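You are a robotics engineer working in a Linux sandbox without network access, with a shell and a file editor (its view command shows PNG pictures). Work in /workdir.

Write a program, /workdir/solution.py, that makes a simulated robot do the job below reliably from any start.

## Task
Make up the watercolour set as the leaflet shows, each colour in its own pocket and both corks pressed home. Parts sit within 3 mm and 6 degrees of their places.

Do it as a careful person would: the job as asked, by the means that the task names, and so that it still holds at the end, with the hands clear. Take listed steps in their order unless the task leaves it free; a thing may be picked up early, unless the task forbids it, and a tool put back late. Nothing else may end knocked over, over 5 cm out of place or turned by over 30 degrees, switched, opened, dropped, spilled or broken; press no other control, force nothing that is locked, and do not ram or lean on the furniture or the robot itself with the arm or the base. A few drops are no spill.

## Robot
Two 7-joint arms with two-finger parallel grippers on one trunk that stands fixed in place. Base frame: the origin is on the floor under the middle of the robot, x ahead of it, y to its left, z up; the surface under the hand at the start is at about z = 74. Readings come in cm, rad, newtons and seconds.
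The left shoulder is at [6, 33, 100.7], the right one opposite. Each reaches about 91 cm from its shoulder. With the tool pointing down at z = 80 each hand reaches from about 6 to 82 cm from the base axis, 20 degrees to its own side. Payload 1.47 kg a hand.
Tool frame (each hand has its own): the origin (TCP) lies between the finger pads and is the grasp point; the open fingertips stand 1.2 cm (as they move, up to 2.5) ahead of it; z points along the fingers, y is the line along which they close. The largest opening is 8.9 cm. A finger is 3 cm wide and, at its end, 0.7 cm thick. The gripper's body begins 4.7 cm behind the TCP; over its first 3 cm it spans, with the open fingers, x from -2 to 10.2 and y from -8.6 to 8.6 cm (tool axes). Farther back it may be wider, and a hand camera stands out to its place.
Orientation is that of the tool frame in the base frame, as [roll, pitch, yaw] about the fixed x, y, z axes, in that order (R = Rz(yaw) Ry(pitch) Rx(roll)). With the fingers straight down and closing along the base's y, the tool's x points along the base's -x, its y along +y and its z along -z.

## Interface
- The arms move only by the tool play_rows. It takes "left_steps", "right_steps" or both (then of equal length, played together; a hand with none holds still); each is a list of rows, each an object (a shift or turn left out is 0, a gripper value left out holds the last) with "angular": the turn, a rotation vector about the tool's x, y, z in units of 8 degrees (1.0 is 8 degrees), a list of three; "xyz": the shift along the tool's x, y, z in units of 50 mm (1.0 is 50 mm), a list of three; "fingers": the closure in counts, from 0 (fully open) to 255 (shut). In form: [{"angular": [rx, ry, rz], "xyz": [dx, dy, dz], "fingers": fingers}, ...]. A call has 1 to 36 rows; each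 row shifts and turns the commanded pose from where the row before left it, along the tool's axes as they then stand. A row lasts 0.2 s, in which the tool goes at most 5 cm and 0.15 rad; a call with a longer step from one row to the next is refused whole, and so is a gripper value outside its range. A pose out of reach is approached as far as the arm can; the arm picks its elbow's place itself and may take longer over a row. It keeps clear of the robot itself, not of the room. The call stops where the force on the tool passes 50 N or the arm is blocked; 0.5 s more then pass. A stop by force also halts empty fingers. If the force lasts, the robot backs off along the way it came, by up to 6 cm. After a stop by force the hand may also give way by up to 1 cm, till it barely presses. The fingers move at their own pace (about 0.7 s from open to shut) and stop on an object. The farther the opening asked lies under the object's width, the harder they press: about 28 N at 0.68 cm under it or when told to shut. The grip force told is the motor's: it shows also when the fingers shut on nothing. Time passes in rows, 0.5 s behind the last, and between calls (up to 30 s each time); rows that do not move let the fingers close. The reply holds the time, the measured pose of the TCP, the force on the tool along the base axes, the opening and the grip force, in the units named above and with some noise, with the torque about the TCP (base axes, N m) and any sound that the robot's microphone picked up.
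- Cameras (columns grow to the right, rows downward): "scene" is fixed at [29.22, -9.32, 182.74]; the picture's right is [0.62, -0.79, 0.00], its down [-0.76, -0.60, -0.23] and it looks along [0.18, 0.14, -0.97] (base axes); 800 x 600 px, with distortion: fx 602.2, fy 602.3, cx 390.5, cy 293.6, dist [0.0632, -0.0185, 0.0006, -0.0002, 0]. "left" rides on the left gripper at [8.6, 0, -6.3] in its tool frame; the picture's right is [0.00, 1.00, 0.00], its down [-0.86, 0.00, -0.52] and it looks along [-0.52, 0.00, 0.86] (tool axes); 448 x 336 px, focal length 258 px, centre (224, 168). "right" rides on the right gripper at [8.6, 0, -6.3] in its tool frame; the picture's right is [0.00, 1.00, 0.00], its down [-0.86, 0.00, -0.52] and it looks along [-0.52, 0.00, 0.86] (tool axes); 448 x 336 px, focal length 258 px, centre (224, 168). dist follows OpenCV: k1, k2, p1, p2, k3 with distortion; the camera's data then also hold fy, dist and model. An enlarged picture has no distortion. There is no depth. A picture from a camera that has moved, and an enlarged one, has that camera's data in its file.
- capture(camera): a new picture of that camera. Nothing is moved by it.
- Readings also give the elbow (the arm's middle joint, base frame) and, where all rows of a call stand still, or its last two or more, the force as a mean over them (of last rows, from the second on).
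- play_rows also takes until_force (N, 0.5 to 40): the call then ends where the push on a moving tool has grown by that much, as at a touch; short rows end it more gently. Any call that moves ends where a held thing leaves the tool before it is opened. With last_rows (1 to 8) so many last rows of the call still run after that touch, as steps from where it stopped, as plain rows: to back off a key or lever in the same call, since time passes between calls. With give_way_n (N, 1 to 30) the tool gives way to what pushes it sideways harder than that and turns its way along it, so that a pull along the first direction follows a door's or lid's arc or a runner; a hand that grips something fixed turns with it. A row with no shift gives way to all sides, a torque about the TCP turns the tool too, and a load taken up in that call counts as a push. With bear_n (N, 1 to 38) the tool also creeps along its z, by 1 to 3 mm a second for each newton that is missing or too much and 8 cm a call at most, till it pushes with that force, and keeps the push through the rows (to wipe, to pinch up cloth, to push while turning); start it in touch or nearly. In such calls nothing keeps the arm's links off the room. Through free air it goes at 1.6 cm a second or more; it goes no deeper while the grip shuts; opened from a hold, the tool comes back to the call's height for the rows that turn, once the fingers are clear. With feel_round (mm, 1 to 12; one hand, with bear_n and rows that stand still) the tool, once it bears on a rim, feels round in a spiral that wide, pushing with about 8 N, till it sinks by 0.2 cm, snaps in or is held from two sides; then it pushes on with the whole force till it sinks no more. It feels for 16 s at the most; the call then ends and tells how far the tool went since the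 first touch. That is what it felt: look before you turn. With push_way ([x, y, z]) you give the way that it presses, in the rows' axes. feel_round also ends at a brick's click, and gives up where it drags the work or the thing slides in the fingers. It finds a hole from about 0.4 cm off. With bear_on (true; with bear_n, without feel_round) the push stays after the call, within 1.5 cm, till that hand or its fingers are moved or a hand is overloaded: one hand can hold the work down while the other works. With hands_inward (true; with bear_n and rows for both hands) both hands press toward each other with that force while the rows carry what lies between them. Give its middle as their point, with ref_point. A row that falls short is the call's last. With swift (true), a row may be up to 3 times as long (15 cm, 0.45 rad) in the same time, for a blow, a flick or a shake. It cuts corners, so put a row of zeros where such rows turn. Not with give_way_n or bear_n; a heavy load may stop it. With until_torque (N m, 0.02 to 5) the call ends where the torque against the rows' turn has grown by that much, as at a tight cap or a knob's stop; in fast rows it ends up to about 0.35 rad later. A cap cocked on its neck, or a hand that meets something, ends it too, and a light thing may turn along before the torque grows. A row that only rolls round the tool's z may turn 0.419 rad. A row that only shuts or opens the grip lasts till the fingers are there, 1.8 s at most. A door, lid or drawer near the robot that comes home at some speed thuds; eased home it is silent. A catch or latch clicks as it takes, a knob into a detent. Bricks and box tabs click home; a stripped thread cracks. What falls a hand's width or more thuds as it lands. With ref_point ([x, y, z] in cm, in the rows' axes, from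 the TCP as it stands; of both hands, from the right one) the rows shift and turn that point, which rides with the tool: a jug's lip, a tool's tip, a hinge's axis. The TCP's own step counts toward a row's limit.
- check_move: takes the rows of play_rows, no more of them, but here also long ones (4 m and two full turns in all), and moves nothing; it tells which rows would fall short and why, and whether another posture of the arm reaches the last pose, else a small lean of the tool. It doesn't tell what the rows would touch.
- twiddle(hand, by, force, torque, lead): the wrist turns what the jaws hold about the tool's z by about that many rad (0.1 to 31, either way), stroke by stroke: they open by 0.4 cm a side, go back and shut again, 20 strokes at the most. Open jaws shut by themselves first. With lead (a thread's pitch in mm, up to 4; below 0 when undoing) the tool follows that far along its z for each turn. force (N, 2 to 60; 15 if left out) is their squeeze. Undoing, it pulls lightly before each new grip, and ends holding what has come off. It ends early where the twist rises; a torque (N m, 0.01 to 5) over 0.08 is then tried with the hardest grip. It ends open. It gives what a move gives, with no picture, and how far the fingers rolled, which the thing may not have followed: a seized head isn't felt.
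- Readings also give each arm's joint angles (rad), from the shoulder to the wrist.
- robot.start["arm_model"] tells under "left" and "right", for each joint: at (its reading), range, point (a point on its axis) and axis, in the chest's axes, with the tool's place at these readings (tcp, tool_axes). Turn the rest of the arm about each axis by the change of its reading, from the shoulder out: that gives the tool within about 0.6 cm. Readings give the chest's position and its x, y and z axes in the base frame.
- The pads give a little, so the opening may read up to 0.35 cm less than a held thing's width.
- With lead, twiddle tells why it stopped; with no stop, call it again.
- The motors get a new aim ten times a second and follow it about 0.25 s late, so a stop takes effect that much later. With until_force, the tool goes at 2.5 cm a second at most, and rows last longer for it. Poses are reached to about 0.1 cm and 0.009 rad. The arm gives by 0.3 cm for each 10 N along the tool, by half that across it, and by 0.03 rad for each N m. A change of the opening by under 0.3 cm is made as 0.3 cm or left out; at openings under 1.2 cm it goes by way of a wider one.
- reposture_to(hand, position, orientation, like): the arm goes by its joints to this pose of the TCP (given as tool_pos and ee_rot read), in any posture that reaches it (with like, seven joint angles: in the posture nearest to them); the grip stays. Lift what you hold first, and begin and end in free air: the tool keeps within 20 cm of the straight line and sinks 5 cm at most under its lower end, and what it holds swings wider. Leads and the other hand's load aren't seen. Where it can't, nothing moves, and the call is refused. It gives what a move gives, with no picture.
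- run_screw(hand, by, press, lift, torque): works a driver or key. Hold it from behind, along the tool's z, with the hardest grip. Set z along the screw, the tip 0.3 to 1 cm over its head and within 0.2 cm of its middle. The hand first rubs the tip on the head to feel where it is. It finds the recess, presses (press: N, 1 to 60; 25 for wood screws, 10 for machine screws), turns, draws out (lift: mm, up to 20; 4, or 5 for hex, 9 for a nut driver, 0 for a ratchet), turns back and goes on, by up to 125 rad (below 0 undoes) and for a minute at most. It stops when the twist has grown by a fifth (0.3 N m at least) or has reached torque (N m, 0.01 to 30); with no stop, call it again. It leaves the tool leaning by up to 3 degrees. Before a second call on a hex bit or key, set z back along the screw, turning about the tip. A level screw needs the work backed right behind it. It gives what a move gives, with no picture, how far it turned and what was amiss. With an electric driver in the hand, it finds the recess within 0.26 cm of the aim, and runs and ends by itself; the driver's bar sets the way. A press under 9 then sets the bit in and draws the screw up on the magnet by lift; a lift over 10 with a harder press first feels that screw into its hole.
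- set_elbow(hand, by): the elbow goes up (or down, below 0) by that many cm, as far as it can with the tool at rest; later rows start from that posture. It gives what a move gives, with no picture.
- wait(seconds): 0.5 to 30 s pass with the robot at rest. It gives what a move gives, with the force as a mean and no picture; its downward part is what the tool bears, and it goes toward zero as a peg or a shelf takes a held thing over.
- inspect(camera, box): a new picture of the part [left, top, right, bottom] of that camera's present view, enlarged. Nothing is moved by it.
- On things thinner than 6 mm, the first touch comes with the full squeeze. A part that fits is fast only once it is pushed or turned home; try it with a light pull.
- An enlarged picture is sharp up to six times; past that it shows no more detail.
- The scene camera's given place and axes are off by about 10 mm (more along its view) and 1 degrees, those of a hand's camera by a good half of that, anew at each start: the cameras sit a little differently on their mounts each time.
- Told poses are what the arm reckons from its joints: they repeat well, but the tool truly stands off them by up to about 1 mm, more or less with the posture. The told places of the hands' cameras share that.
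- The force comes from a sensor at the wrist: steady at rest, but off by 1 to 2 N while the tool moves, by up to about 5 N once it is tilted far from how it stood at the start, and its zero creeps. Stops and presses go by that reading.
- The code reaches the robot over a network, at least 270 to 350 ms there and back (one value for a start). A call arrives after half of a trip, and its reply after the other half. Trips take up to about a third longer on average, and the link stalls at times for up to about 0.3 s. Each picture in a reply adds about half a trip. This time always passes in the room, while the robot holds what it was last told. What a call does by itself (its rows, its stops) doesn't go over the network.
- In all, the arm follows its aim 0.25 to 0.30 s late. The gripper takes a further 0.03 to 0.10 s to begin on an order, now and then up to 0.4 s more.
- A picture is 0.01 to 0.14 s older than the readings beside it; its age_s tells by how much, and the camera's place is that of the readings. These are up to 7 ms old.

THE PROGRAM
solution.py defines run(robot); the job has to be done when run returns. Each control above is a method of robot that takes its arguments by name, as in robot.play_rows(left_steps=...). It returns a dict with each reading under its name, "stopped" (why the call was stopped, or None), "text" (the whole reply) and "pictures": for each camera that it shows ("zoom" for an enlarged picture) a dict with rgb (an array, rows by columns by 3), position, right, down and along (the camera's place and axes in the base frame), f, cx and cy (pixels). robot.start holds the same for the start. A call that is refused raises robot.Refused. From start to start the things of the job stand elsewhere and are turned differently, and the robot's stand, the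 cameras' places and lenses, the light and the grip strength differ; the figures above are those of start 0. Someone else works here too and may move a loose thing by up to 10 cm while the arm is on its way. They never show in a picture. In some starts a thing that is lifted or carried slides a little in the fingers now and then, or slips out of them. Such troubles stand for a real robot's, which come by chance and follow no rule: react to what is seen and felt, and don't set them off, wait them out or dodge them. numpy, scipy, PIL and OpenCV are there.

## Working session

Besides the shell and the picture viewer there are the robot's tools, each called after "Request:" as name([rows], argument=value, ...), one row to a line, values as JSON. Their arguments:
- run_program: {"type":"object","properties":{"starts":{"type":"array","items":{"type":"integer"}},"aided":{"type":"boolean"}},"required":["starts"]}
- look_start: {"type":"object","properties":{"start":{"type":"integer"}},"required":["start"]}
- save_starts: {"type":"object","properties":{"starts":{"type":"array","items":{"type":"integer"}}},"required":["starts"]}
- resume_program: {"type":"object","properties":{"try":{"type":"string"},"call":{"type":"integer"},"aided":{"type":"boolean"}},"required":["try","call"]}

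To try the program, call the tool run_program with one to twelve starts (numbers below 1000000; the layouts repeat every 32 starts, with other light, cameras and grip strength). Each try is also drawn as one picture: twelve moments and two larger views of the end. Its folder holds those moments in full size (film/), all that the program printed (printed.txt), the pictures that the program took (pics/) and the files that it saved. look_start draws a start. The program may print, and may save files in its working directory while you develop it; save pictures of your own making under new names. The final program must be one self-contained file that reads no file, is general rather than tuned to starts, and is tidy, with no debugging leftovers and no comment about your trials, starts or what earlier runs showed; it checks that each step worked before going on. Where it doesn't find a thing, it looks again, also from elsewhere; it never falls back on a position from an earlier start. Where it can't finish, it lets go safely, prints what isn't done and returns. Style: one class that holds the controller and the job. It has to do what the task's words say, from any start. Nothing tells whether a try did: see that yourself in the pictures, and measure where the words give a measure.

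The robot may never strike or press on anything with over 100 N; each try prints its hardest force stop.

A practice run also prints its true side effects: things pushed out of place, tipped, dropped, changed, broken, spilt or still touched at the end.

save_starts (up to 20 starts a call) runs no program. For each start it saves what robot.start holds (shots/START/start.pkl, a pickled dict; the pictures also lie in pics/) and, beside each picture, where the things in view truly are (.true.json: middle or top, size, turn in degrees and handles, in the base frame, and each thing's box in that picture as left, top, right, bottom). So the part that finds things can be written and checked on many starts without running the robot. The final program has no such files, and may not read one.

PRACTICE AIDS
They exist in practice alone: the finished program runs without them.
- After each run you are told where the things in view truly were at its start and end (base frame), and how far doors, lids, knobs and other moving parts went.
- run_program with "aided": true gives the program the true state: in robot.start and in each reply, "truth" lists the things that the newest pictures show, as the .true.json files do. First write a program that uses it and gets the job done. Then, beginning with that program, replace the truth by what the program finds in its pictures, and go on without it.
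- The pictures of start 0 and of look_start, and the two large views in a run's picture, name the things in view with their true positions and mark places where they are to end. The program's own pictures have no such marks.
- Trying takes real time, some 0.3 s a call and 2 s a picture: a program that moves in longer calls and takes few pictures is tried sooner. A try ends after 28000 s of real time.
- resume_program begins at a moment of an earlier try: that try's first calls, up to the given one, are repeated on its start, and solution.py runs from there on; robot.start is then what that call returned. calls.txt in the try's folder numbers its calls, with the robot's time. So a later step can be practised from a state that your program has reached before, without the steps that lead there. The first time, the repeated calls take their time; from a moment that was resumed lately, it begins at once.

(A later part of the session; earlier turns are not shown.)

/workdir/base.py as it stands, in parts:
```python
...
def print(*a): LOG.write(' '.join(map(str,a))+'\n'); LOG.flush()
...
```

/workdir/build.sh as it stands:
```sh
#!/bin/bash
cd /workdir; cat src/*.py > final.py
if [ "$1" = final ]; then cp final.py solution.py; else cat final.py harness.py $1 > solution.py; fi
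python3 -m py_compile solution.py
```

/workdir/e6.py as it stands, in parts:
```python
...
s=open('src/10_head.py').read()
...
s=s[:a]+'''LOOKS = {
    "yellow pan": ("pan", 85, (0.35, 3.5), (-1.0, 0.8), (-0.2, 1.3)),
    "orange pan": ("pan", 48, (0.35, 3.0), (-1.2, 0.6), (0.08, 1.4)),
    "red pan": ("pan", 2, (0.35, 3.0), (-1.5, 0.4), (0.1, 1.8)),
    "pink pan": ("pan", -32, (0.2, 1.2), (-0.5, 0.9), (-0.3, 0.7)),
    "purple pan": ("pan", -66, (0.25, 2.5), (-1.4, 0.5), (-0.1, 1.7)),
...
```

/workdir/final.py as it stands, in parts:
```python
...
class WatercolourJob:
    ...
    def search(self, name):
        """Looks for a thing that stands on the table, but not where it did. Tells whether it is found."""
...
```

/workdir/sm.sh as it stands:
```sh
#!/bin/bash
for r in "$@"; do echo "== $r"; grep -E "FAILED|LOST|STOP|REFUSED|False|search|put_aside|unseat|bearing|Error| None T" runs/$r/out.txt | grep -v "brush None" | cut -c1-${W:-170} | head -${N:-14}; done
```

Request:
run_program(starts=[128,131,134,135,140,141,138,130,154,148,150,137])

```text
start 128: the program ran to its end; ended at 560 s after 283 calls; force stops 0; side effects: none; picture: runs/029_start128/film.png
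truly, at the start (base frame, cm): beech paint block middle [50.7, -6.5, 76.1], turned 100.0 degrees; yellow paint pan middle [69.2, 8.4, 74.9], turned -95.0 degrees; orange paint pan middle [68.7, 20.5, 74.9], turned -88.0 degrees; red paint pan middle [48.4, 22.7, 74.9], turned -2.0 degrees; pink paint pan middle [54.9, 38.1, 74.9], turned 128.0 degrees; purple paint pan middle [37.3, 21.3, 74.9], turned 136.0 degrees; blue paint pan middle [35.7, 0.2, 74.9], turned 96.0 degrees; green paint pan middle [57.2, 15.5, 74.9], turned 107.0 degrees; black paint pan middle [63.6, 34.4, 74.9], turned -101.0 degrees; teal water jar middle [64.0, 1.1, 76.0], turned 179.0 degrees; grey water jar middle [40.2, -31.2, 76.0], turned -14.0 degrees; mixing dish middle [42.2, -46.0, 74.9], turned 98.0 degrees; wash brush middle [56.0, -30.9, 80.9], turned -73.0 degrees; cork stopper middle [68.6, -9.8, 75.0], turned 78.0 degrees; cork stopper middle [36.6, -9.6, 75.0], turned 64.0 degrees; drilled brush block middle [56.0, -30.9, 75.5], turned -73.0 degrees
truly, at the end (base frame, cm): beech paint block middle [50.8, -6.4, 76.1], turned 100.0 degrees; yellow paint pan middle [49.4, -18.5, 76.7], turned -80.0 degrees; orange paint pan middle [48.7, -14.6, 76.7], turned -80.0 degrees; red paint pan middle [48.1, -10.6, 76.7], turned -80.0 degrees; pink paint pan middle [47.4, -6.7, 76.7], turned 100.0 degrees; purple paint pan middle [56.1, -17.3, 76.7], turned 100.0 degrees; blue paint pan middle [55.4, -13.4, 76.7], turned 100.0 degrees; green paint pan middle [54.7, -9.5, 76.7], turned 100.0 degrees; black paint pan middle [54.1, -5.5, 76.7], turned 100.0 degrees; teal water jar middle [46.3, -1.5, 77.8], turned 151.0 degrees; grey water jar middle [45.3, 4.4, 77.8], turned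 10.0 degrees; mixing dish middle [53.3, 0.5, 76.7], turned -177.0 degrees; wash brush middle [52.2, 6.4, 82.1], turned -35.0 degrees; cork stopper middle [46.3, -1.5, 80.0], turned 81.0 degrees; cork stopper middle [45.3, 4.4, 80.0], turned 115.0 degrees; drilled brush block middle [56.0, -30.9, 75.5], turned -73.0 degrees
The set is made up.

start 131: the program ran to its end; ended at 517 s after 260 calls; force stops 0; side effects: none; picture: runs/029_start131/film.png
truly, at the start (base frame, cm): beech paint block middle [46.9, -7.3, 76.1], turned -94.0 degrees; yellow paint pan middle [58.1, 39.5, 74.9], turned -65.0 degrees; orange paint pan middle [62.3, 2.2, 74.9], turned 164.0 degrees; red paint pan middle [60.5, 18.0, 74.9], turned 165.0 degrees; pink paint pan middle [42.5, 16.7, 74.9], turned -26.0 degrees; purple paint pan middle [74.0, 22.1, 74.9], turned -54.0 degrees; blue paint pan middle [54.8, 18.1, 74.9], turned -80.0 degrees; green paint pan middle [73.5, 5.3, 74.9], turned 135.0 degrees; black paint pan middle [47.9, 26.7, 74.9], turned 34.0 degrees; teal water jar middle [52.0, -46.8, 76.0], turned 17.0 degrees; grey water jar middle [75.0, -13.6, 76.0], turned 141.0 degrees; mixing dish middle [71.9, -44.8, 74.9], turned -166.0 degrees; wash brush middle [68.9, -28.8, 80.9], turned -86.0 degrees; cork stopper middle [45.2, -27.4, 75.0], turned 79.0 degrees; cork stopper middle [54.8, -29.8, 75.0], turned 45.0 degrees; drilled brush block middle [68.9, -28.8, 75.5], turned -86.0 degrees
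truly, at the end (base frame, cm): beech paint block middle [46.9, -7.3, 76.1], turned -94.0 degrees; yellow paint pan middle [51.1, 4.0, 76.7], turned -94.0 degrees; orange paint pan middle [50.9, 0.0, 76.7], turned 86.0 degrees; red paint pan middle [50.5, -4.0, 76.7], turned 86.0 degrees; pink paint pan middle [50.3, -8.0, 76.7], turned -94.0 degrees; purple paint pan middle [44.4, 4.6, 76.7], turned -94.0 degrees; blue paint pan middle [44.1, 0.5, 76.7], turned -94.0 degrees; green paint pan middle [43.8, -3.5, 76.7], turned 86.0 degrees; black paint pan middle [43.5, -7.5, 76.7], turned -95.0 degrees; teal water jar middle [50.1, -13.1, 77.8], turned 88.0 degrees; grey water jar middle [49.7, -19.1, 77.8], turned 173.0 degrees; mixing dish middle [42.9, -13.4, 76.7], turned -113.0 degrees; wash brush middle [42.4, -19.4, 82.1], turned -70.0 degrees; cork stopper middle [49.7, -19.1, 80.0], turned 73.0 degrees; cork stopper middle [50.1, -13.1, 80.0], turned 66.0 degrees; drilled brush block middle [68.9, -28.8, 75.5], turned -86.0 degrees
The set is made up.

start 134: the program ran to its end; ended at 668 s after 310 calls; force stops 0; side effects: none; picture: runs/029_start134/film.png
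truly, at the start (base frame, cm): beech paint block middle [50.6, -11.3, 76.1], turned 140.0 degrees; yellow paint pan middle [46.9, 12.1, 74.9], turned -60.0 degrees; orange paint pan middle [70.4, 2.5, 74.9], turned -177.0 degrees; red paint pan middle [38.4, 25.1, 74.9], turned -136.0 degrees; pink paint pan middle [46.4, 26.3, 74.9], turned 52.0 degrees; purple paint pan middle [70.3, 14.7, 74.9], turned -29.0 degrees; blue paint pan middle [55.1, 12.5, 74.9], turned -34.0 degrees; green paint pan middle [60.3, 29.5, 74.9], turned 80.0 degrees; black paint pan middle [59.9, 23.4, 74.9], turned -42.0 degrees; teal water jar middle [42.8, -30.3, 76.0], turned -13.0 degrees; grey water jar middle [78.7, -40.9, 76.0], turned -46.0 degrees; mixing dish middle [41.5, -53.2, 74.9], turned -112.0 degrees; wash brush middle [54.9, -36.8, 80.9], turned -98.0 degrees; cork stopper middle [61.9, -33.7, 75.0], turned 81.0 degrees; cork stopper middle [44.1, -42.2, 75.0], turned -127.0 degrees; drilled brush block middle [54.9, -36.8, 75.5], turned -98.0 degrees
truly, at the end (base frame, cm): beech paint block middle [50.6, -11.3, 76.1], turned 140.0 degrees; yellow paint pan middle [57.3, -21.4, 76.7], turned -40.0 degrees; orange paint pan middle [54.3, -18.8, 76.7], turned 140.0 degrees; red paint pan middle [51.1, -16.2, 76.7], turned 140.0 degrees; pink paint pan middle [48.2, -13.6, 76.7], turned -40.0 degrees; purple paint pan middle [61.7, -16.2, 76.7], turned -41.0 degrees; blue paint pan middle [58.6, -13.6, 76.7], turned -40.0 degrees; green paint pan middle [55.6, -11.1, 76.7], turned -40.0 degrees; black paint pan middle [52.6, -8.4, 76.7], turned -40.0 degrees; teal water jar middle [44.1, -10.4, 77.8], turned 23.0 degrees; grey water jar middle [39.5, -6.5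, 77.8], turned -33.0 degrees; mixing dish middle [48.1, -4.4, 76.7], turned -78.0 degrees; wash brush middle [43.5, -0.5, 82.1], turned -53.0 degrees; cork stopper middle [44.1, -10.4, 80.0], turned 82.0 degrees; cork stopper middle [39.5, -6.5, 80.0], turned -75.0 degrees; drilled brush block middle [54.9, -36.8, 75.5], turned -98.0 degrees
The set is made up.

start 135: the program ran to its end; ended at 628 s after 307 calls; force stops 0; side effects: none; picture: runs/029_start135/film.png
truly, at the start (base frame, cm): beech paint block middle [57.5, -7.2, 76.1], turned 87.0 degrees; yellow paint pan middle [75.5, 13.8, 74.9], turned 29.0 degrees; orange paint pan middle [38.3, 2.8, 74.9], turned -28.0 degrees; red paint pan middle [63.4, 30.6, 74.9], turned 175.0 degrees; pink paint pan middle [40.9, 15.4, 74.9], turned -169.0 degrees; purple paint pan middle [47.4, 16.5, 74.9], turned -72.0 degrees; blue paint pan middle [44.2, -3.0, 74.9], turned -5.0 degrees; green paint pan middle [53.7, 24.8, 74.9], turned 86.0 degrees; black paint pan middle [57.6, 17.2, 74.9], turned -1.0 degrees; teal water jar middle [70.8, -12.7, 76.0], turned 96.0 degrees; grey water jar middle [37.9, -33.4, 76.0], turned -24.0 degrees; mixing dish middle [63.5, -48.3, 74.9], turned -100.0 degrees; wash brush middle [58.0, -33.2, 80.9], turned -75.0 degrees; cork stopper middle [47.8, -27.3, 75.0], turned 61.0 degrees; cork stopper middle [72.4, -34.4, 75.0], turned 116.0 degrees; drilled brush block middle [58.0, -33.2, 75.5], turned -75.0 degrees
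truly, at the end (base frame, cm): beech paint block middle [57.5, -7.2, 76.1], turned 87.0 degrees; yellow paint pan middle [53.4, -18.6, 76.7], turned 87.0 degrees; orange paint pan middle [53.7, -14.6, 76.7], turned -93.0 degrees; red paint pan middle [53.9, -10.6, 76.7], turned 87.0 degrees; pink paint pan middle [54.2, -6.6, 76.7], turned 87.0 degrees; purple paint pan middle [60.2, -19.0, 76.7], turned -93.0 degrees; blue paint pan middle [60.5, -15.0, 76.7], turned 87.0 degrees; green paint pan middle [60.7, -11.0, 76.7], turned 87.0 degrees; black paint pan middle [60.9, -7.0, 76.7], turned -93.0 degrees; teal water jar middle [54.3, -1.3, 77.8], turned 124.0 degrees; grey water jar middle [54.7, 4.7, 77.8], turned 30.0 degrees; mixing dish middle [61.5, -1.0, 76.7], turned -40.0 degrees; wash brush middle [61.8, 5.0, 82.1], turned -43.0 degrees; cork stopper middle [54.7, 4.7, 80.0], turned 91.0 degrees; cork stopper middle [54.3, -1.3, 80.0], turned 150.0 degrees; drilled brush block middle [58.0, -33.2, 75.5], turned -75.0 degrees
The set is made up.

start 140: the program ran to its end; ended at 772 s after 350 calls; force stops 0; side effects: none; picture: runs/029_start140/film.png
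truly, at the start (base frame, cm): beech paint block middle [56.3, -17.7, 76.1], turned -88.0 degrees; yellow paint pan middle [67.8, 5.8, 74.9], turned 129.0 degrees; orange paint pan middle [53.7, 3.8, 74.9], turned -84.0 degrees; red paint pan middle [38.1, 5.9, 74.9], turned -125.0 degrees; pink paint pan middle [38.8, -9.4, 74.9], turned -113.0 degrees; purple paint pan middle [43.4, -15.9, 74.9], turned -176.0 degrees; blue paint pan middle [65.3, 15.5, 74.9], turned 50.0 degrees; green paint pan middle [43.1, 21.7, 74.9], turned 106.0 degrees; black paint pan middle [36.9, 17.2, 74.9], turned -175.0 degrees; teal water jar middle [70.2, -27.0, 76.0], turned 67.0 degrees; grey water jar middle [43.7, -34.9, 76.0], turned -105.0 degrees; mixing dish middle [55.9, -54.0, 74.9], turned 87.0 degrees; wash brush middle [59.1, -41.9, 80.9], turned -91.0 degrees; cork stopper middle [43.8, -22.7, 75.0], turned -169.0 degrees; cork stopper middle [46.0, -45.8, 75.0], turned -164.0 degrees; leaflet middle [84.6, 7.9, 87.3], turned -95.0 degrees
truly, at the end (base frame, cm): beech paint block middle [56.4, -17.7, 76.1], turned -88.0 degrees; yellow paint pan middle [59.4, -6.0, 76.7], turned 92.0 degrees; orange paint pan middle [59.6, -10.0, 76.7], turned -88.0 degrees; red paint pan middle [59.7, -14.0, 76.7], turned -88.0 degrees; pink paint pan middle [59.8, -17.9, 76.7], turned -88.0 degrees; purple paint pan middle [52.6, -6.2, 76.7], turned -88.0 degrees; blue paint pan middle [52.8, -10.2, 76.7], turned -88.0 degrees; green paint pan middle [52.9, -14.2, 76.7], turned 92.0 degrees; black paint pan middle [53.0, -18.2, 76.7], turned 91.0 degrees; teal water jar middle [60.2, -23.1, 77.8], turned 57.0 degrees; grey water jar middle [60.4, -29.1, 77.8], turned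 -53.0 degrees; mixing dish middle [53.0, -24.2, 76.7], turned 165.0 degrees; wash brush middle [53.2, -30.1, 82.1], turned -78.0 degrees; cork stopper middle [60.2, -23.1, 80.0], turned -176.0 degrees; cork stopper middle [60.4, -29.1, 80.0], turned -143.0 degrees; drilled brush block middle [59.1, -41.9, 75.5], turned -91.0 degrees
The set is made up.

start 141: the program ran to its end; ended at 548 s after 272 calls; force stops 0; side effects: none; picture: runs/029_start141/film.png
truly, at the start (base frame, cm): beech paint block middle [55.9, -13.9, 76.1], turned -87.0 degrees; yellow paint pan middle [44.3, 11.6, 74.9], turned 2.0 degrees; orange paint pan middle [65.9, 8.3, 74.9], turned 76.0 degrees; red paint pan middle [47.0, 35.0, 74.9], turned 88.0 degrees; pink paint pan middle [52.8, 18.6, 74.9], turned 70.0 degrees; purple paint pan middle [39.2, 22.2, 74.9], turned 65.0 degrees; blue paint pan middle [70.5, -10.1, 74.9], turned -179.0 degrees; green paint pan middle [41.9, -18.1, 74.9], turned 49.0 degrees; black paint pan middle [65.8, 26.1, 74.9], turned 72.0 degrees; teal water jar middle [71.6, -19.8, 76.0], turned -54.0 degrees; grey water jar middle [37.0, -40.0, 76.0], turned -94.0 degrees; mixing dish middle [54.1, -47.0, 74.9], turned -82.0 degrees; wash brush middle [56.0, -37.0, 80.9], turned -107.0 degrees; cork stopper middle [44.5, -26.1, 75.0], turned 174.0 degrees; cork stopper middle [40.1, -0.8, 75.0], turned 150.0 degrees; drilled brush block middle [56.0, -37.0, 75.5], turned -107.0 degrees
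truly, at the end (base frame, cm): beech paint block middle [56.0, -13.9, 76.1], turned -87.0 degrees; yellow paint pan middle [58.7, -2.2, 76.7], turned -87.0 degrees; orange paint pan middle [58.9, -6.2, 76.7], turned 94.0 degrees; red paint pan middle [59.1, -10.2, 76.7], turned -87.0 degrees; pink paint pan middle [59.3, -14.1, 76.7], turned -87.0 degrees; purple paint pan middle [51.9, -2.6, 76.7], turned 94.0 degrees; blue paint pan middle [52.1, -6.5, 76.7], turned -87.0 degrees; green paint pan middle [52.3, -10.6, 76.7], turned 93.0 degrees; black paint pan middle [52.6, -14.6, 76.7], turned -87.0 degrees; teal water jar middle [59.9, -19.3, 77.8], turned -65.0 degrees; grey water jar middle [60.3, -25.3, 77.8], turned -28.0 degrees; mixing dish middle [52.8, -20.6, 76.7], turned 9.0 degrees; wash brush middle [53.1, -26.5, 82.1], turned -95.0 degrees; cork stopper middle [59.9, -19.3, 80.0], turned 179.0 degrees; cork stopper middle [60.3, -25.3, 80.0], turned 114.0 degrees; drilled brush block middle [56.0, -37.0, 75.5], turned -107.0 degrees
The set is made up.

start 138: the program ran to its end; ended at 534 s after 276 calls; force stops 0; side effects: none; picture: runs/029_start138/film.png
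truly, at the start (base frame, cm): beech paint block middle [54.8, -11.9, 76.1], turned -86.0 degrees; yellow paint pan middle [37.6, 25.0, 74.9], turned -174.0 degrees; orange paint pan middle [41.0, 9.2, 74.9], turned -62.0 degrees; red paint pan middle [47.3, 25.9, 74.9], turned 43.0 degrees; pink paint pan middle [39.0, -4.1, 74.9], turned 31.0 degrees; purple paint pan middle [50.2, 36.8, 74.9], turned -156.0 degrees; blue paint pan middle [63.1, 27.2, 74.9], turned 106.0 degrees; green paint pan middle [72.5, 22.7, 74.9], turned -53.0 degrees; black paint pan middle [61.5, 15.0, 74.9], turned 74.0 degrees; teal water jar middle [73.1, -17.8, 76.0], turned -50.0 degrees; grey water jar middle [49.8, -39.7, 76.0], turned 152.0 degrees; mixing dish middle [79.1, -33.6, 74.9], turned 122.0 degrees; wash brush middle [60.2, -35.3, 80.9], turned -78.0 degrees; cork stopper middle [46.8, -48.5, 75.0], turned 177.0 degrees; cork stopper middle [41.9, -17.1, 75.0], turned -151.0 degrees; drilled brush block middle [60.2, -35.3, 75.5], turned -78.0 degrees
truly, at the end (base frame, cm): beech paint block middle [54.9, -11.8, 76.1], turned -85.0 degrees; yellow paint pan middle [57.3, 0.0, 76.7], turned 94.0 degrees; orange paint pan middle [57.7, -4.0, 76.7], turned -86.0 degrees; red paint pan middle [58.0, -8.0, 76.7], turned 95.0 degrees; pink paint pan middle [58.3, -11.9, 76.7], turned 95.0 degrees; purple paint pan middle [50.6, -0.5, 76.7], turned 94.0 degrees; blue paint pan middle [50.9, -4.6, 76.7], turned 95.0 degrees; green paint pan middle [51.2, -8.6, 76.7], turned -85.0 degrees; black paint pan middle [51.5, -12.6, 76.7], turned 95.0 degrees; teal water jar middle [58.9, -17.1, 77.8], turned -106.0 degrees; grey water jar middle [59.4, -23.1, 77.8], turned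 -144.0 degrees; mixing dish middle [51.8, -18.5, 76.7], turned -175.0 degrees; wash brush middle [52.3, -24.5, 82.1], turned -66.0 degrees; cork stopper middle [59.4, -23.1, 80.0], turned -152.0 degrees; cork stopper middle [58.9, -17.1, 80.0], turned -155.0 degrees; drilled brush block middle [60.2, -35.0, 75.5], turned -78.0 degrees
The set is made up.

start 130: the program ran to its end; ended at 514 s after 263 calls; force stops 0; side effects: none; picture: runs/029_start130/film.png
truly, at the start (base frame, cm): beech paint block middle [57.4, 4.4, 76.1], turned -176.0 degrees; yellow paint pan middle [45.3, 34.6, 74.9], turned -104.0 degrees; orange paint pan middle [63.8, 18.1, 74.9], turned -67.0 degrees; red paint pan middle [63.5, 30.2, 74.9], turned 151.0 degrees; pink paint pan middle [46.5, 21.3, 74.9], turned 9.0 degrees; purple paint pan middle [49.2, -9.5, 74.9], turned 57.0 degrees; blue paint pan middle [60.3, 37.8, 74.9], turned 113.0 degrees; green paint pan middle [40.9, 18.6, 74.9], turned 28.0 degrees; black paint pan middle [46.6, 48.4, 74.9], turned 173.0 degrees; teal water jar middle [52.5, -16.6, 76.0], turned 16.0 degrees; grey water jar middle [40.9, -15.2, 76.0], turned -135.0 degrees; mixing dish middle [61.7, -9.1, 74.9], turned -80.0 degrees; wash brush middle [61.0, -22.4, 80.9], turned -122.0 degrees; cork stopper middle [47.9, -45.4, 75.0], turned 131.0 degrees; cork stopper middle [70.0, -42.1, 75.0], turned -157.0 degrees; drilled brush block middle [61.0, -22.4, 75.5], turned -122.0 degrees
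truly, at the end (base frame, cm): beech paint block middle [57.4, 4.4, 76.1], turned -176.0 degrees; yellow paint pan middle [69.2, 1.7, 76.7], turned -176.0 degrees; orange paint pan middle [65.2, 1.5, 76.7], turned 4.0 degrees; red paint pan middle [61.3, 1.2, 76.7], turned -176.0 degrees; pink paint pan middle [57.3, 0.9, 76.7], turned 4.0 degrees; purple paint pan middle [68.8, 8.5, 76.7], turned 4.0 degrees; blue paint pan middle [64.8, 8.3, 76.7], turned -176.0 degrees; green paint pan middle [60.7, 8.0, 76.7], turned 4.0 degrees; black paint pan middle [56.7, 7.7, 76.7], turned -176.0 degrees; teal water jar middle [52.1, 0.4, 77.8], turned 56.0 degrees; grey water jar middle [46.1, 0.0, 77.8], turned -116.0 degrees; mixing dish middle [50.7, 7.5, 76.7], turned -45.0 degrees; wash brush middle [44.7, 7.1, 82.1], turned -89.0 degrees; cork stopper middle [46.1, 0.0, 80.0], turned -169.0 degrees; cork stopper middle [52.1, 0.4, 80.0], turned -115.0 degrees; drilled brush block middle [61.0, -22.4, 75.5], turned -122.0 degrees
The set is made up.

start 154: the program ran to its end; ended at 613 s after 290 calls; force stops 0; side effects: none; picture: runs/029_start154/film.png
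truly, at the start (base frame, cm): beech paint block middle [66.5, -2.8, 76.1], turned -60.0 degrees; yellow paint pan middle [53.5, 23.3, 74.9], turned 140.0 degrees; orange paint pan middle [44.3, 19.7, 74.9], turned -18.0 degrees; red paint pan middle [48.9, -14.9, 74.9], turned 145.0 degrees; pink paint pan middle [44.5, 41.9, 74.9], turned -50.0 degrees; purple paint pan middle [54.5, 31.8, 74.9], turned -166.0 degrees; blue paint pan middle [44.6, 32.3, 74.9], turned -8.0 degrees; green paint pan middle [41.4, -3.6, 74.9], turned 5.0 degrees; black paint pan middle [65.6, 21.1, 74.9], turned 77.0 degrees; teal water jar middle [47.1, 0.2, 76.0], turned 16.0 degrees; grey water jar middle [49.1, -38.1, 76.0], turned 62.0 degrees; mixing dish middle [60.7, -46.6, 74.9], turned 3.0 degrees; wash brush middle [74.1, -27.9, 80.9], turned -80.0 degrees; cork stopper middle [52.0, -26.9, 75.0], turned 24.0 degrees; cork stopper middle [75.2, -39.0, 75.0], turned -141.0 degrees; drilled brush block middle [74.1, -27.9, 75.5], turned -80.0 degrees
truly, at the end (base frame, cm): beech paint block middle [66.6, -2.8, 76.1], turned -60.0 degrees; yellow paint pan middle [63.7, 8.9, 76.7], turned 120.0 degrees; orange paint pan middle [65.7, 5.5, 76.7], turned -60.0 degrees; red paint pan middle [67.7, 2.0, 76.7], turned 120.0 degrees; pink paint pan middle [69.8, -1.4, 76.7], turned -60.0 degrees; purple paint pan middle [57.8, 5.5, 76.7], turned 120.0 degrees; blue paint pan middle [59.8, 2.0, 76.7], turned -60.0 degrees; green paint pan middle [61.8, -1.4, 76.7], turned -60.0 degrees; black paint pan middle [63.9, -4.8, 76.7], turned 121.0 degrees; teal water jar middle [72.5, -5.8, 77.8], turned -80.0 degrees; grey water jar middle [75.6, -10.9, 77.8], turned 42.0 degrees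; mixing dish middle [66.7, -10.1, 76.7], turned 1.0 degrees; wash brush middle [69.7, -15.3, 82.1], turned -68.0 degrees; cork stopper middle [75.6, -10.9, 80.0], turned 34.0 degrees; cork stopper middle [72.5, -5.8, 80.0], turned -113.0 degrees
The set is made up.

start 148: the program ran to its end; ended at 525 s after 266 calls; force stops 0; side effects: none; picture: runs/029_start148/film.png
truly, at the start (base frame, cm): beech paint block middle [65.0, 2.9, 76.1], turned -84.0 degrees; yellow paint pan middle [67.3, 39.7, 74.9], turned 103.0 degrees; orange paint pan middle [49.1, 12.5, 74.9], turned -134.0 degrees; red paint pan middle [51.3, -3.5, 74.9], turned -156.0 degrees; pink paint pan middle [59.1, 50.1, 74.9], turned 46.0 degrees; purple paint pan middle [43.2, 43.1, 74.9], turned 22.0 degrees; blue paint pan middle [59.0, 22.3, 74.9], turned 123.0 degrees; green paint pan middle [55.0, 44.2, 74.9], turned -112.0 degrees; black paint pan middle [69.4, 26.9, 74.9], turned -42.0 degrees; teal water jar middle [42.7, -14.9, 76.0], turned -93.0 degrees; grey water jar middle [74.6, -22.9, 76.0], turned -166.0 degrees; mixing dish middle [52.0, -35.3, 74.9], turned 106.0 degrees; wash brush middle [58.9, -21.5, 80.9], turned -121.0 degrees; cork stopper middle [63.7, -30.1, 75.0], turned 167.0 degrees; cork stopper middle [43.3, 0.7, 75.0], turned -112.0 degrees; drilled brush block middle [58.9, -21.5, 75.5], turned -121.0 degrees
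truly, at the end (base frame, cm): beech paint block middle [65.0, 2.9, 76.1], turned -83.0 degrees; yellow paint pan middle [67.1, 14.8, 76.7], turned 96.0 degrees; orange paint pan middle [67.5, 10.8, 76.7], turned 96.0 degrees; red paint pan middle [68.0, 6.8, 76.7], turned 96.0 degrees; pink paint pan middle [68.4, 2.8, 76.7], turned -84.0 degrees; purple paint pan middle [60.3, 14.0, 76.7], turned -84.0 degrees; blue paint pan middle [60.8, 10.0, 76.7], turned 96.0 degrees; green paint pan middle [61.3, 6.0, 76.7], turned 97.0 degrees; black paint pan middle [61.7, 2.1, 76.7], turned -84.0 degrees; teal water jar middle [69.3, -2.2, 77.8], turned -86.0 degrees; grey water jar middle [70.0, -8.2, 77.8], turned -123.0 degrees; mixing dish middle [62.2, -3.8, 76.7], turned 166.0 degrees; wash brush middle [62.8, -9.8, 82.1], turned -111.0 degrees; cork stopper middle [69.3, -2.2, 80.0], turned -174.0 degrees; cork stopper middle [70.0, -8.2, 80.0], turned -147.0 degrees; drilled brush block middle [58.9, -21.5, 75.5], turned -121.0 degrees
The set is made up.

start 150: the program ran to its end; ended at 513 s after 260 calls; force stops 0; side effects: none; picture: runs/029_start150/film.png
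truly, at the start (base frame, cm): beech paint block middle [57.8, -17.3, 76.1], turned -82.0 degrees; yellow paint pan middle [52.0, 23.1, 74.9], turned -116.0 degrees; orange paint pan middle [54.6, 30.7, 74.9], turned -21.0 degrees; red paint pan middle [60.7, 4.3, 74.9], turned 109.0 degrees; pink paint pan middle [52.9, 8.2, 74.9], turned 179.0 degrees; purple paint pan middle [36.8, -11.8, 74.9], turned -71.0 degrees; blue paint pan middle [42.7, -8.2, 74.9], turned 127.0 degrees; green paint pan middle [62.0, 16.4, 74.9], turned -51.0 degrees; black paint pan middle [42.6, 29.0, 74.9], turned 172.0 degrees; teal water jar middle [62.5, -49.0, 76.0], turned 173.0 degrees; grey water jar middle [72.8, -31.1, 76.0], turned -163.0 degrees; mixing dish middle [49.4, -50.4, 74.9], turned 80.0 degrees; wash brush middle [69.0, -41.4, 80.9], turned -71.0 degrees; cork stopper middle [43.1, -27.5, 75.0], turned -145.0 degrees; cork stopper middle [46.5, -39.9, 75.0], turned -21.0 degrees; drilled brush block middle [69.0, -41.4, 75.5], turned -71.0 degrees
truly, at the end (base frame, cm): beech paint block middle [57.8, -17.3, 76.1], turned -82.0 degrees; orange paint pan middle [60.1, -9.4, 76.7], turned -82.0 degrees; red paint pan middle [60.7, -13.3, 76.7], turned 98.0 degrees; pink paint pan middle [61.3, -17.2, 76.7], turned 98.0 degrees; purple paint pan middle [52.8, -6.4, 76.7], turned -82.0 degrees; blue paint pan middle [53.4, -10.4, 76.7], turned 98.0 degrees; green paint pan middle [54.0, -14.3, 76.7], turned -82.0 degrees; black paint pan middle [54.5, -18.2, 76.7], turned 98.0 degrees; teal water jar middle [62.3, -22.4, 77.8], turned -160.0 degrees; grey water jar middle [63.1, -28.3, 77.8], turned 155.0 degrees; mixing dish middle [55.3, -24.2, 76.7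], turned 142.0 degrees; wash brush middle [56.1, -30.2, 82.1], turned -60.0 degrees; cork stopper middle [63.1, -28.3, 80.0], turned -149.0 degrees; cork stopper middle [62.3, -22.4, 80.0], turned 0.0 degrees; drilled brush block middle [69.0, -41.4, 75.5], turned -71.0 degrees
The set is made up.

start 137: the program ran to its end; ended at 626 s after 294 calls; force stops 0; side effects: none; picture: runs/029_start137/film.png
truly, at the start (base frame, cm): beech paint block middle [68.0, 2.8, 76.1], turned 88.0 degrees; yellow paint pan middle [55.9, -2.1, 74.9], turned 8.0 degrees; orange paint pan middle [39.2, 5.7, 74.9], turned -107.0 degrees; red paint pan middle [60.0, 34.2, 74.9], turned -78.0 degrees; pink paint pan middle [45.4, 34.8, 74.9], turned -98.0 degrees; purple paint pan middle [54.3, 3.6, 74.9], turned -71.0 degrees; blue paint pan middle [46.4, 24.7, 74.9], turned -152.0 degrees; green paint pan middle [45.4, 10.9, 74.9], turned -94.0 degrees; black paint pan middle [47.1, 42.8, 74.9], turned 14.0 degrees; teal water jar middle [56.7, -38.7, 76.0], turned -132.0 degrees; grey water jar middle [43.2, -48.7, 76.0], turned -99.0 degrees; mixing dish middle [60.3, -24.2, 74.9], turned -20.0 degrees; wash brush middle [72.8, -25.2, 80.9], turned -120.0 degrees; cork stopper middle [51.4, -11.9, 75.0], turned -150.0 degrees; cork stopper middle [40.1, -12.7, 75.0], turned 85.0 degrees; drilled brush block middle [72.8, -25.2, 75.5], turned -120.0 degrees
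truly, at the end (base frame, cm): beech paint block middle [68.0, 2.8, 76.1], turned 88.0 degrees; yellow paint pan middle [64.2, -8.7, 76.7], turned -92.0 degrees; orange paint pan middle [64.4, -4.7, 76.7], turned -92.0 degrees; red paint pan middle [64.5, -0.7, 76.7], turned -92.0 degrees; pink paint pan middle [64.6, 3.3, 76.7], turned 88.0 degrees; purple paint pan middle [71.0, -8.9, 76.7], turned -92.0 degrees; blue paint pan middle [71.1, -4.9, 76.7], turned -92.0 degrees; green paint pan middle [71.3, -0.9, 76.7], turned -92.0 degrees; black paint pan middle [71.4, 3.1, 76.7], turned -92.0 degrees; teal water jar middle [64.6, 8.6, 77.8], turned -75.0 degrees; grey water jar middle [64.9, 14.5, 77.8], turned -23.0 degrees; mixing dish middle [71.8, 9.0, 76.7], turned 22.0 degrees; wash brush middle [72.0, 15.0, 82.1], turned -90.0 degrees; cork stopper middle [64.6, 8.6, 80.0], turned -154.0 degrees; cork stopper middle [64.9, 14.5, 80.0], turned 135.0 degrees
The set is made up.
```

```bash
cd /workdir; N=30 ./sm.sh $(ls runs | grep ^029) | grep -v is_seated; ls runs/029_start150/pics | tail -4
```

```text
== 029_start128
[61 141s]   search dish True
[203 407s]     bearing_point [ 3.91 -1.61  0.  ]
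== 029_start130
[46 111s]   search black pan True
[143 288s]     bearing_point [ 1.12  1.23 -0.  ]
== 029_start131
== 029_start134
[61 149s]   search dish True
[95 216s]     holding LOST 4.40
[96 217s]   take red pan False 4.40
[96 217s] pick red pan False 4.40 None
[199 435s]     STOP play_rows stopped in row 3 (left hand): the held thing left the tool; the commanded pose is now the measured one
[200 436s]     holding LOST 4.56
[200 436s]   take teal jar False 4.56
[200 436s] pick teal jar False 4.56 None
== 029_start135
[61 146s]   search grey jar True
[162 348s]     bearing_point [ 0.56 -0.45  0.  ]
[199 423s]     bearing_point [-0.3  -0.18  0.  ]
[204 430s]     bearing_point [ 2.22  0.71 -0.  ]
[209 440s]     bearing_point [ 1.74  0.95 -0.  ]
[228 474s]     bearing_point [ 0.99  2.48 -0.  ]
== 029_start137
[59 139s]   search grey jar True
[121 275s] pick purple pan False 4.01 None
[179 387s]     bearing_point [ 0.62 -0.7   0.  ]
[266 566s]     bearing_point [ 1.62 -1.23  0.  ]
== 029_start138
[59 137s]   search dish True
== 029_start140
[61 144s]   search dish True
[110 235s]     STOP play_rows stopped in row 6 (right hand): the held thing left the tool; the commanded pose is now the measured one
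[110 235s]   travel FAILED right [ 59.67 -17.93  82.43   1.6    0.  ] [ 51.3  -14.51  82.49   1.42  -0.  ] (-1.94 -0.40 2.29 2.13 0.43 0.79 -1.35)
[111 236s]   holding LOST 4.37
[111 236s] insert pink pan False 
[208 500s]   search blue pan True
[208 500s] pick blue pan False 8.88 None
== 029_start141
[130 279s]     bearing_point [-0.33  1.72  0.  ]
[181 380s]     bearing_point [ 0.94  0.6  -0.  ]
== 029_start148
[71 155s]     bearing_point [ 1.49  0.38 -0.  ]
[174 348s]     bearing_point [ 0.63 -1.02  0.  ]
== 029_start150
== 029_start154
[164 345s]     STOP play_rows stopped in row 7 (right hand): the held thing left the tool; the commanded pose is now the measured one
[164 345s]   travel FAILED right [72.28 -5.77 83.13  0.39  0.1 ] [61.14 -3.19 83.04  0.51  0.1 ] (-2.04 -0.77 2.37 1.60 0.65 0.93 -0.40)
[165 347s]   holding LOST 4.60
[165 347s] insert teal jar False 
[248 521s]     STOP play_rows stopped in row 6 (right hand): the held thing left the tool; the commanded pose is now the measured one
[248 521s]   travel FAILED right [ 66.7  -10.13  82.22  -0.16   0.  ] [ 61.78 -40.3   86.29  -0.23   0.  ] (-2.49 -0.63 2.20 1.78 0.59 1.04 -0.28)
[249 522s]   holding LOST 6.00
[249 522s] insert dish False 
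295_right.json
295_right.png
297_right.json
297_right.png
```

```bash
cd /workdir; python3 - <<'E'
import cv2,glob,numpy as np
f=sorted(glob.glob('runs/029_start150/pics/*.png'))[-2:]
cv2.imwrite('/tmp/s.png',np.hstack([cv2.imread(x) for x in f]))
E
grep -E "None T| None " runs/029_start1{28,34,35,37,38,40,30}/out.txt | grep -v "brush None\|plan \|pick " | head
```

```text
runs/029_start140/out.txt:[121 262s]   examine pink pan [30.23 -9.21 75.8 ] None 
```

View /tmp/s.png

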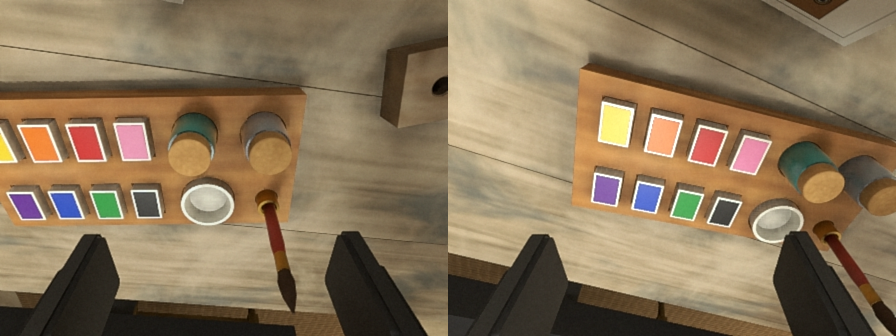

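```bash
cd /workdir; cp -r src src_v029; ./build.sh final; cmp final.py solution.py; wc solution.py; grep -nE "open\(|pickle|imwrite|print\(|import |TODO|debug|truth" solution.py; awk 'length>120' solution.py | wc -l; python3 -m pyflakes solution.py 2>&1 | head; python3 - <<'E'
import ast,re
s=open('/workdir/solution.py').read();t=ast.parse(s)
print([type(n).__name__ for n in t.body if not isinstance(n,ast.Assign)])
c=[n for n in t.body if isinstance(n,ast.ClassDef)][0]
print('unused', [f.name for f in c.body if isinstance(f,ast.FunctionDef) and not re.search(r'\.'+f.name+r'\b',s)])
print('unused const',[n for n in re.findall(r'^([A-Z_]+)\b',s,re.M) if len(re.findall(r'\b'+n+r'\b',s))<2])
E
```

```text
  1868  12494 105044 solution.py
7:import itertools
9:import cv2
10:import numpy as np
11:from scipy.optimize import least_squares
12:from scipy.spatial.transform import Rotation
679:    def is_print(self, sighting):
696:            if apart and sighting["merit"] > 0.3 and not self.is_print(sighting):
820:            blocks += [s for s in self.sight(view, "block", self.aim_point(view), 30) if not self.is_print(s)]
1849:                    print(f"A move with the {name} was refused: {refusal}")
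1862:            print(f"A move was refused: {refusal}")
1864:        print("Not done: " + ", ".join(missing) if missing else "The set is made up.")
0
python3.13: No module named pyflakes
['Expr', 'Import', 'Import', 'Import', 'ImportFrom', 'ImportFrom', 'ClassDef', 'FunctionDef']
unused ['__init__']
unused const []
```

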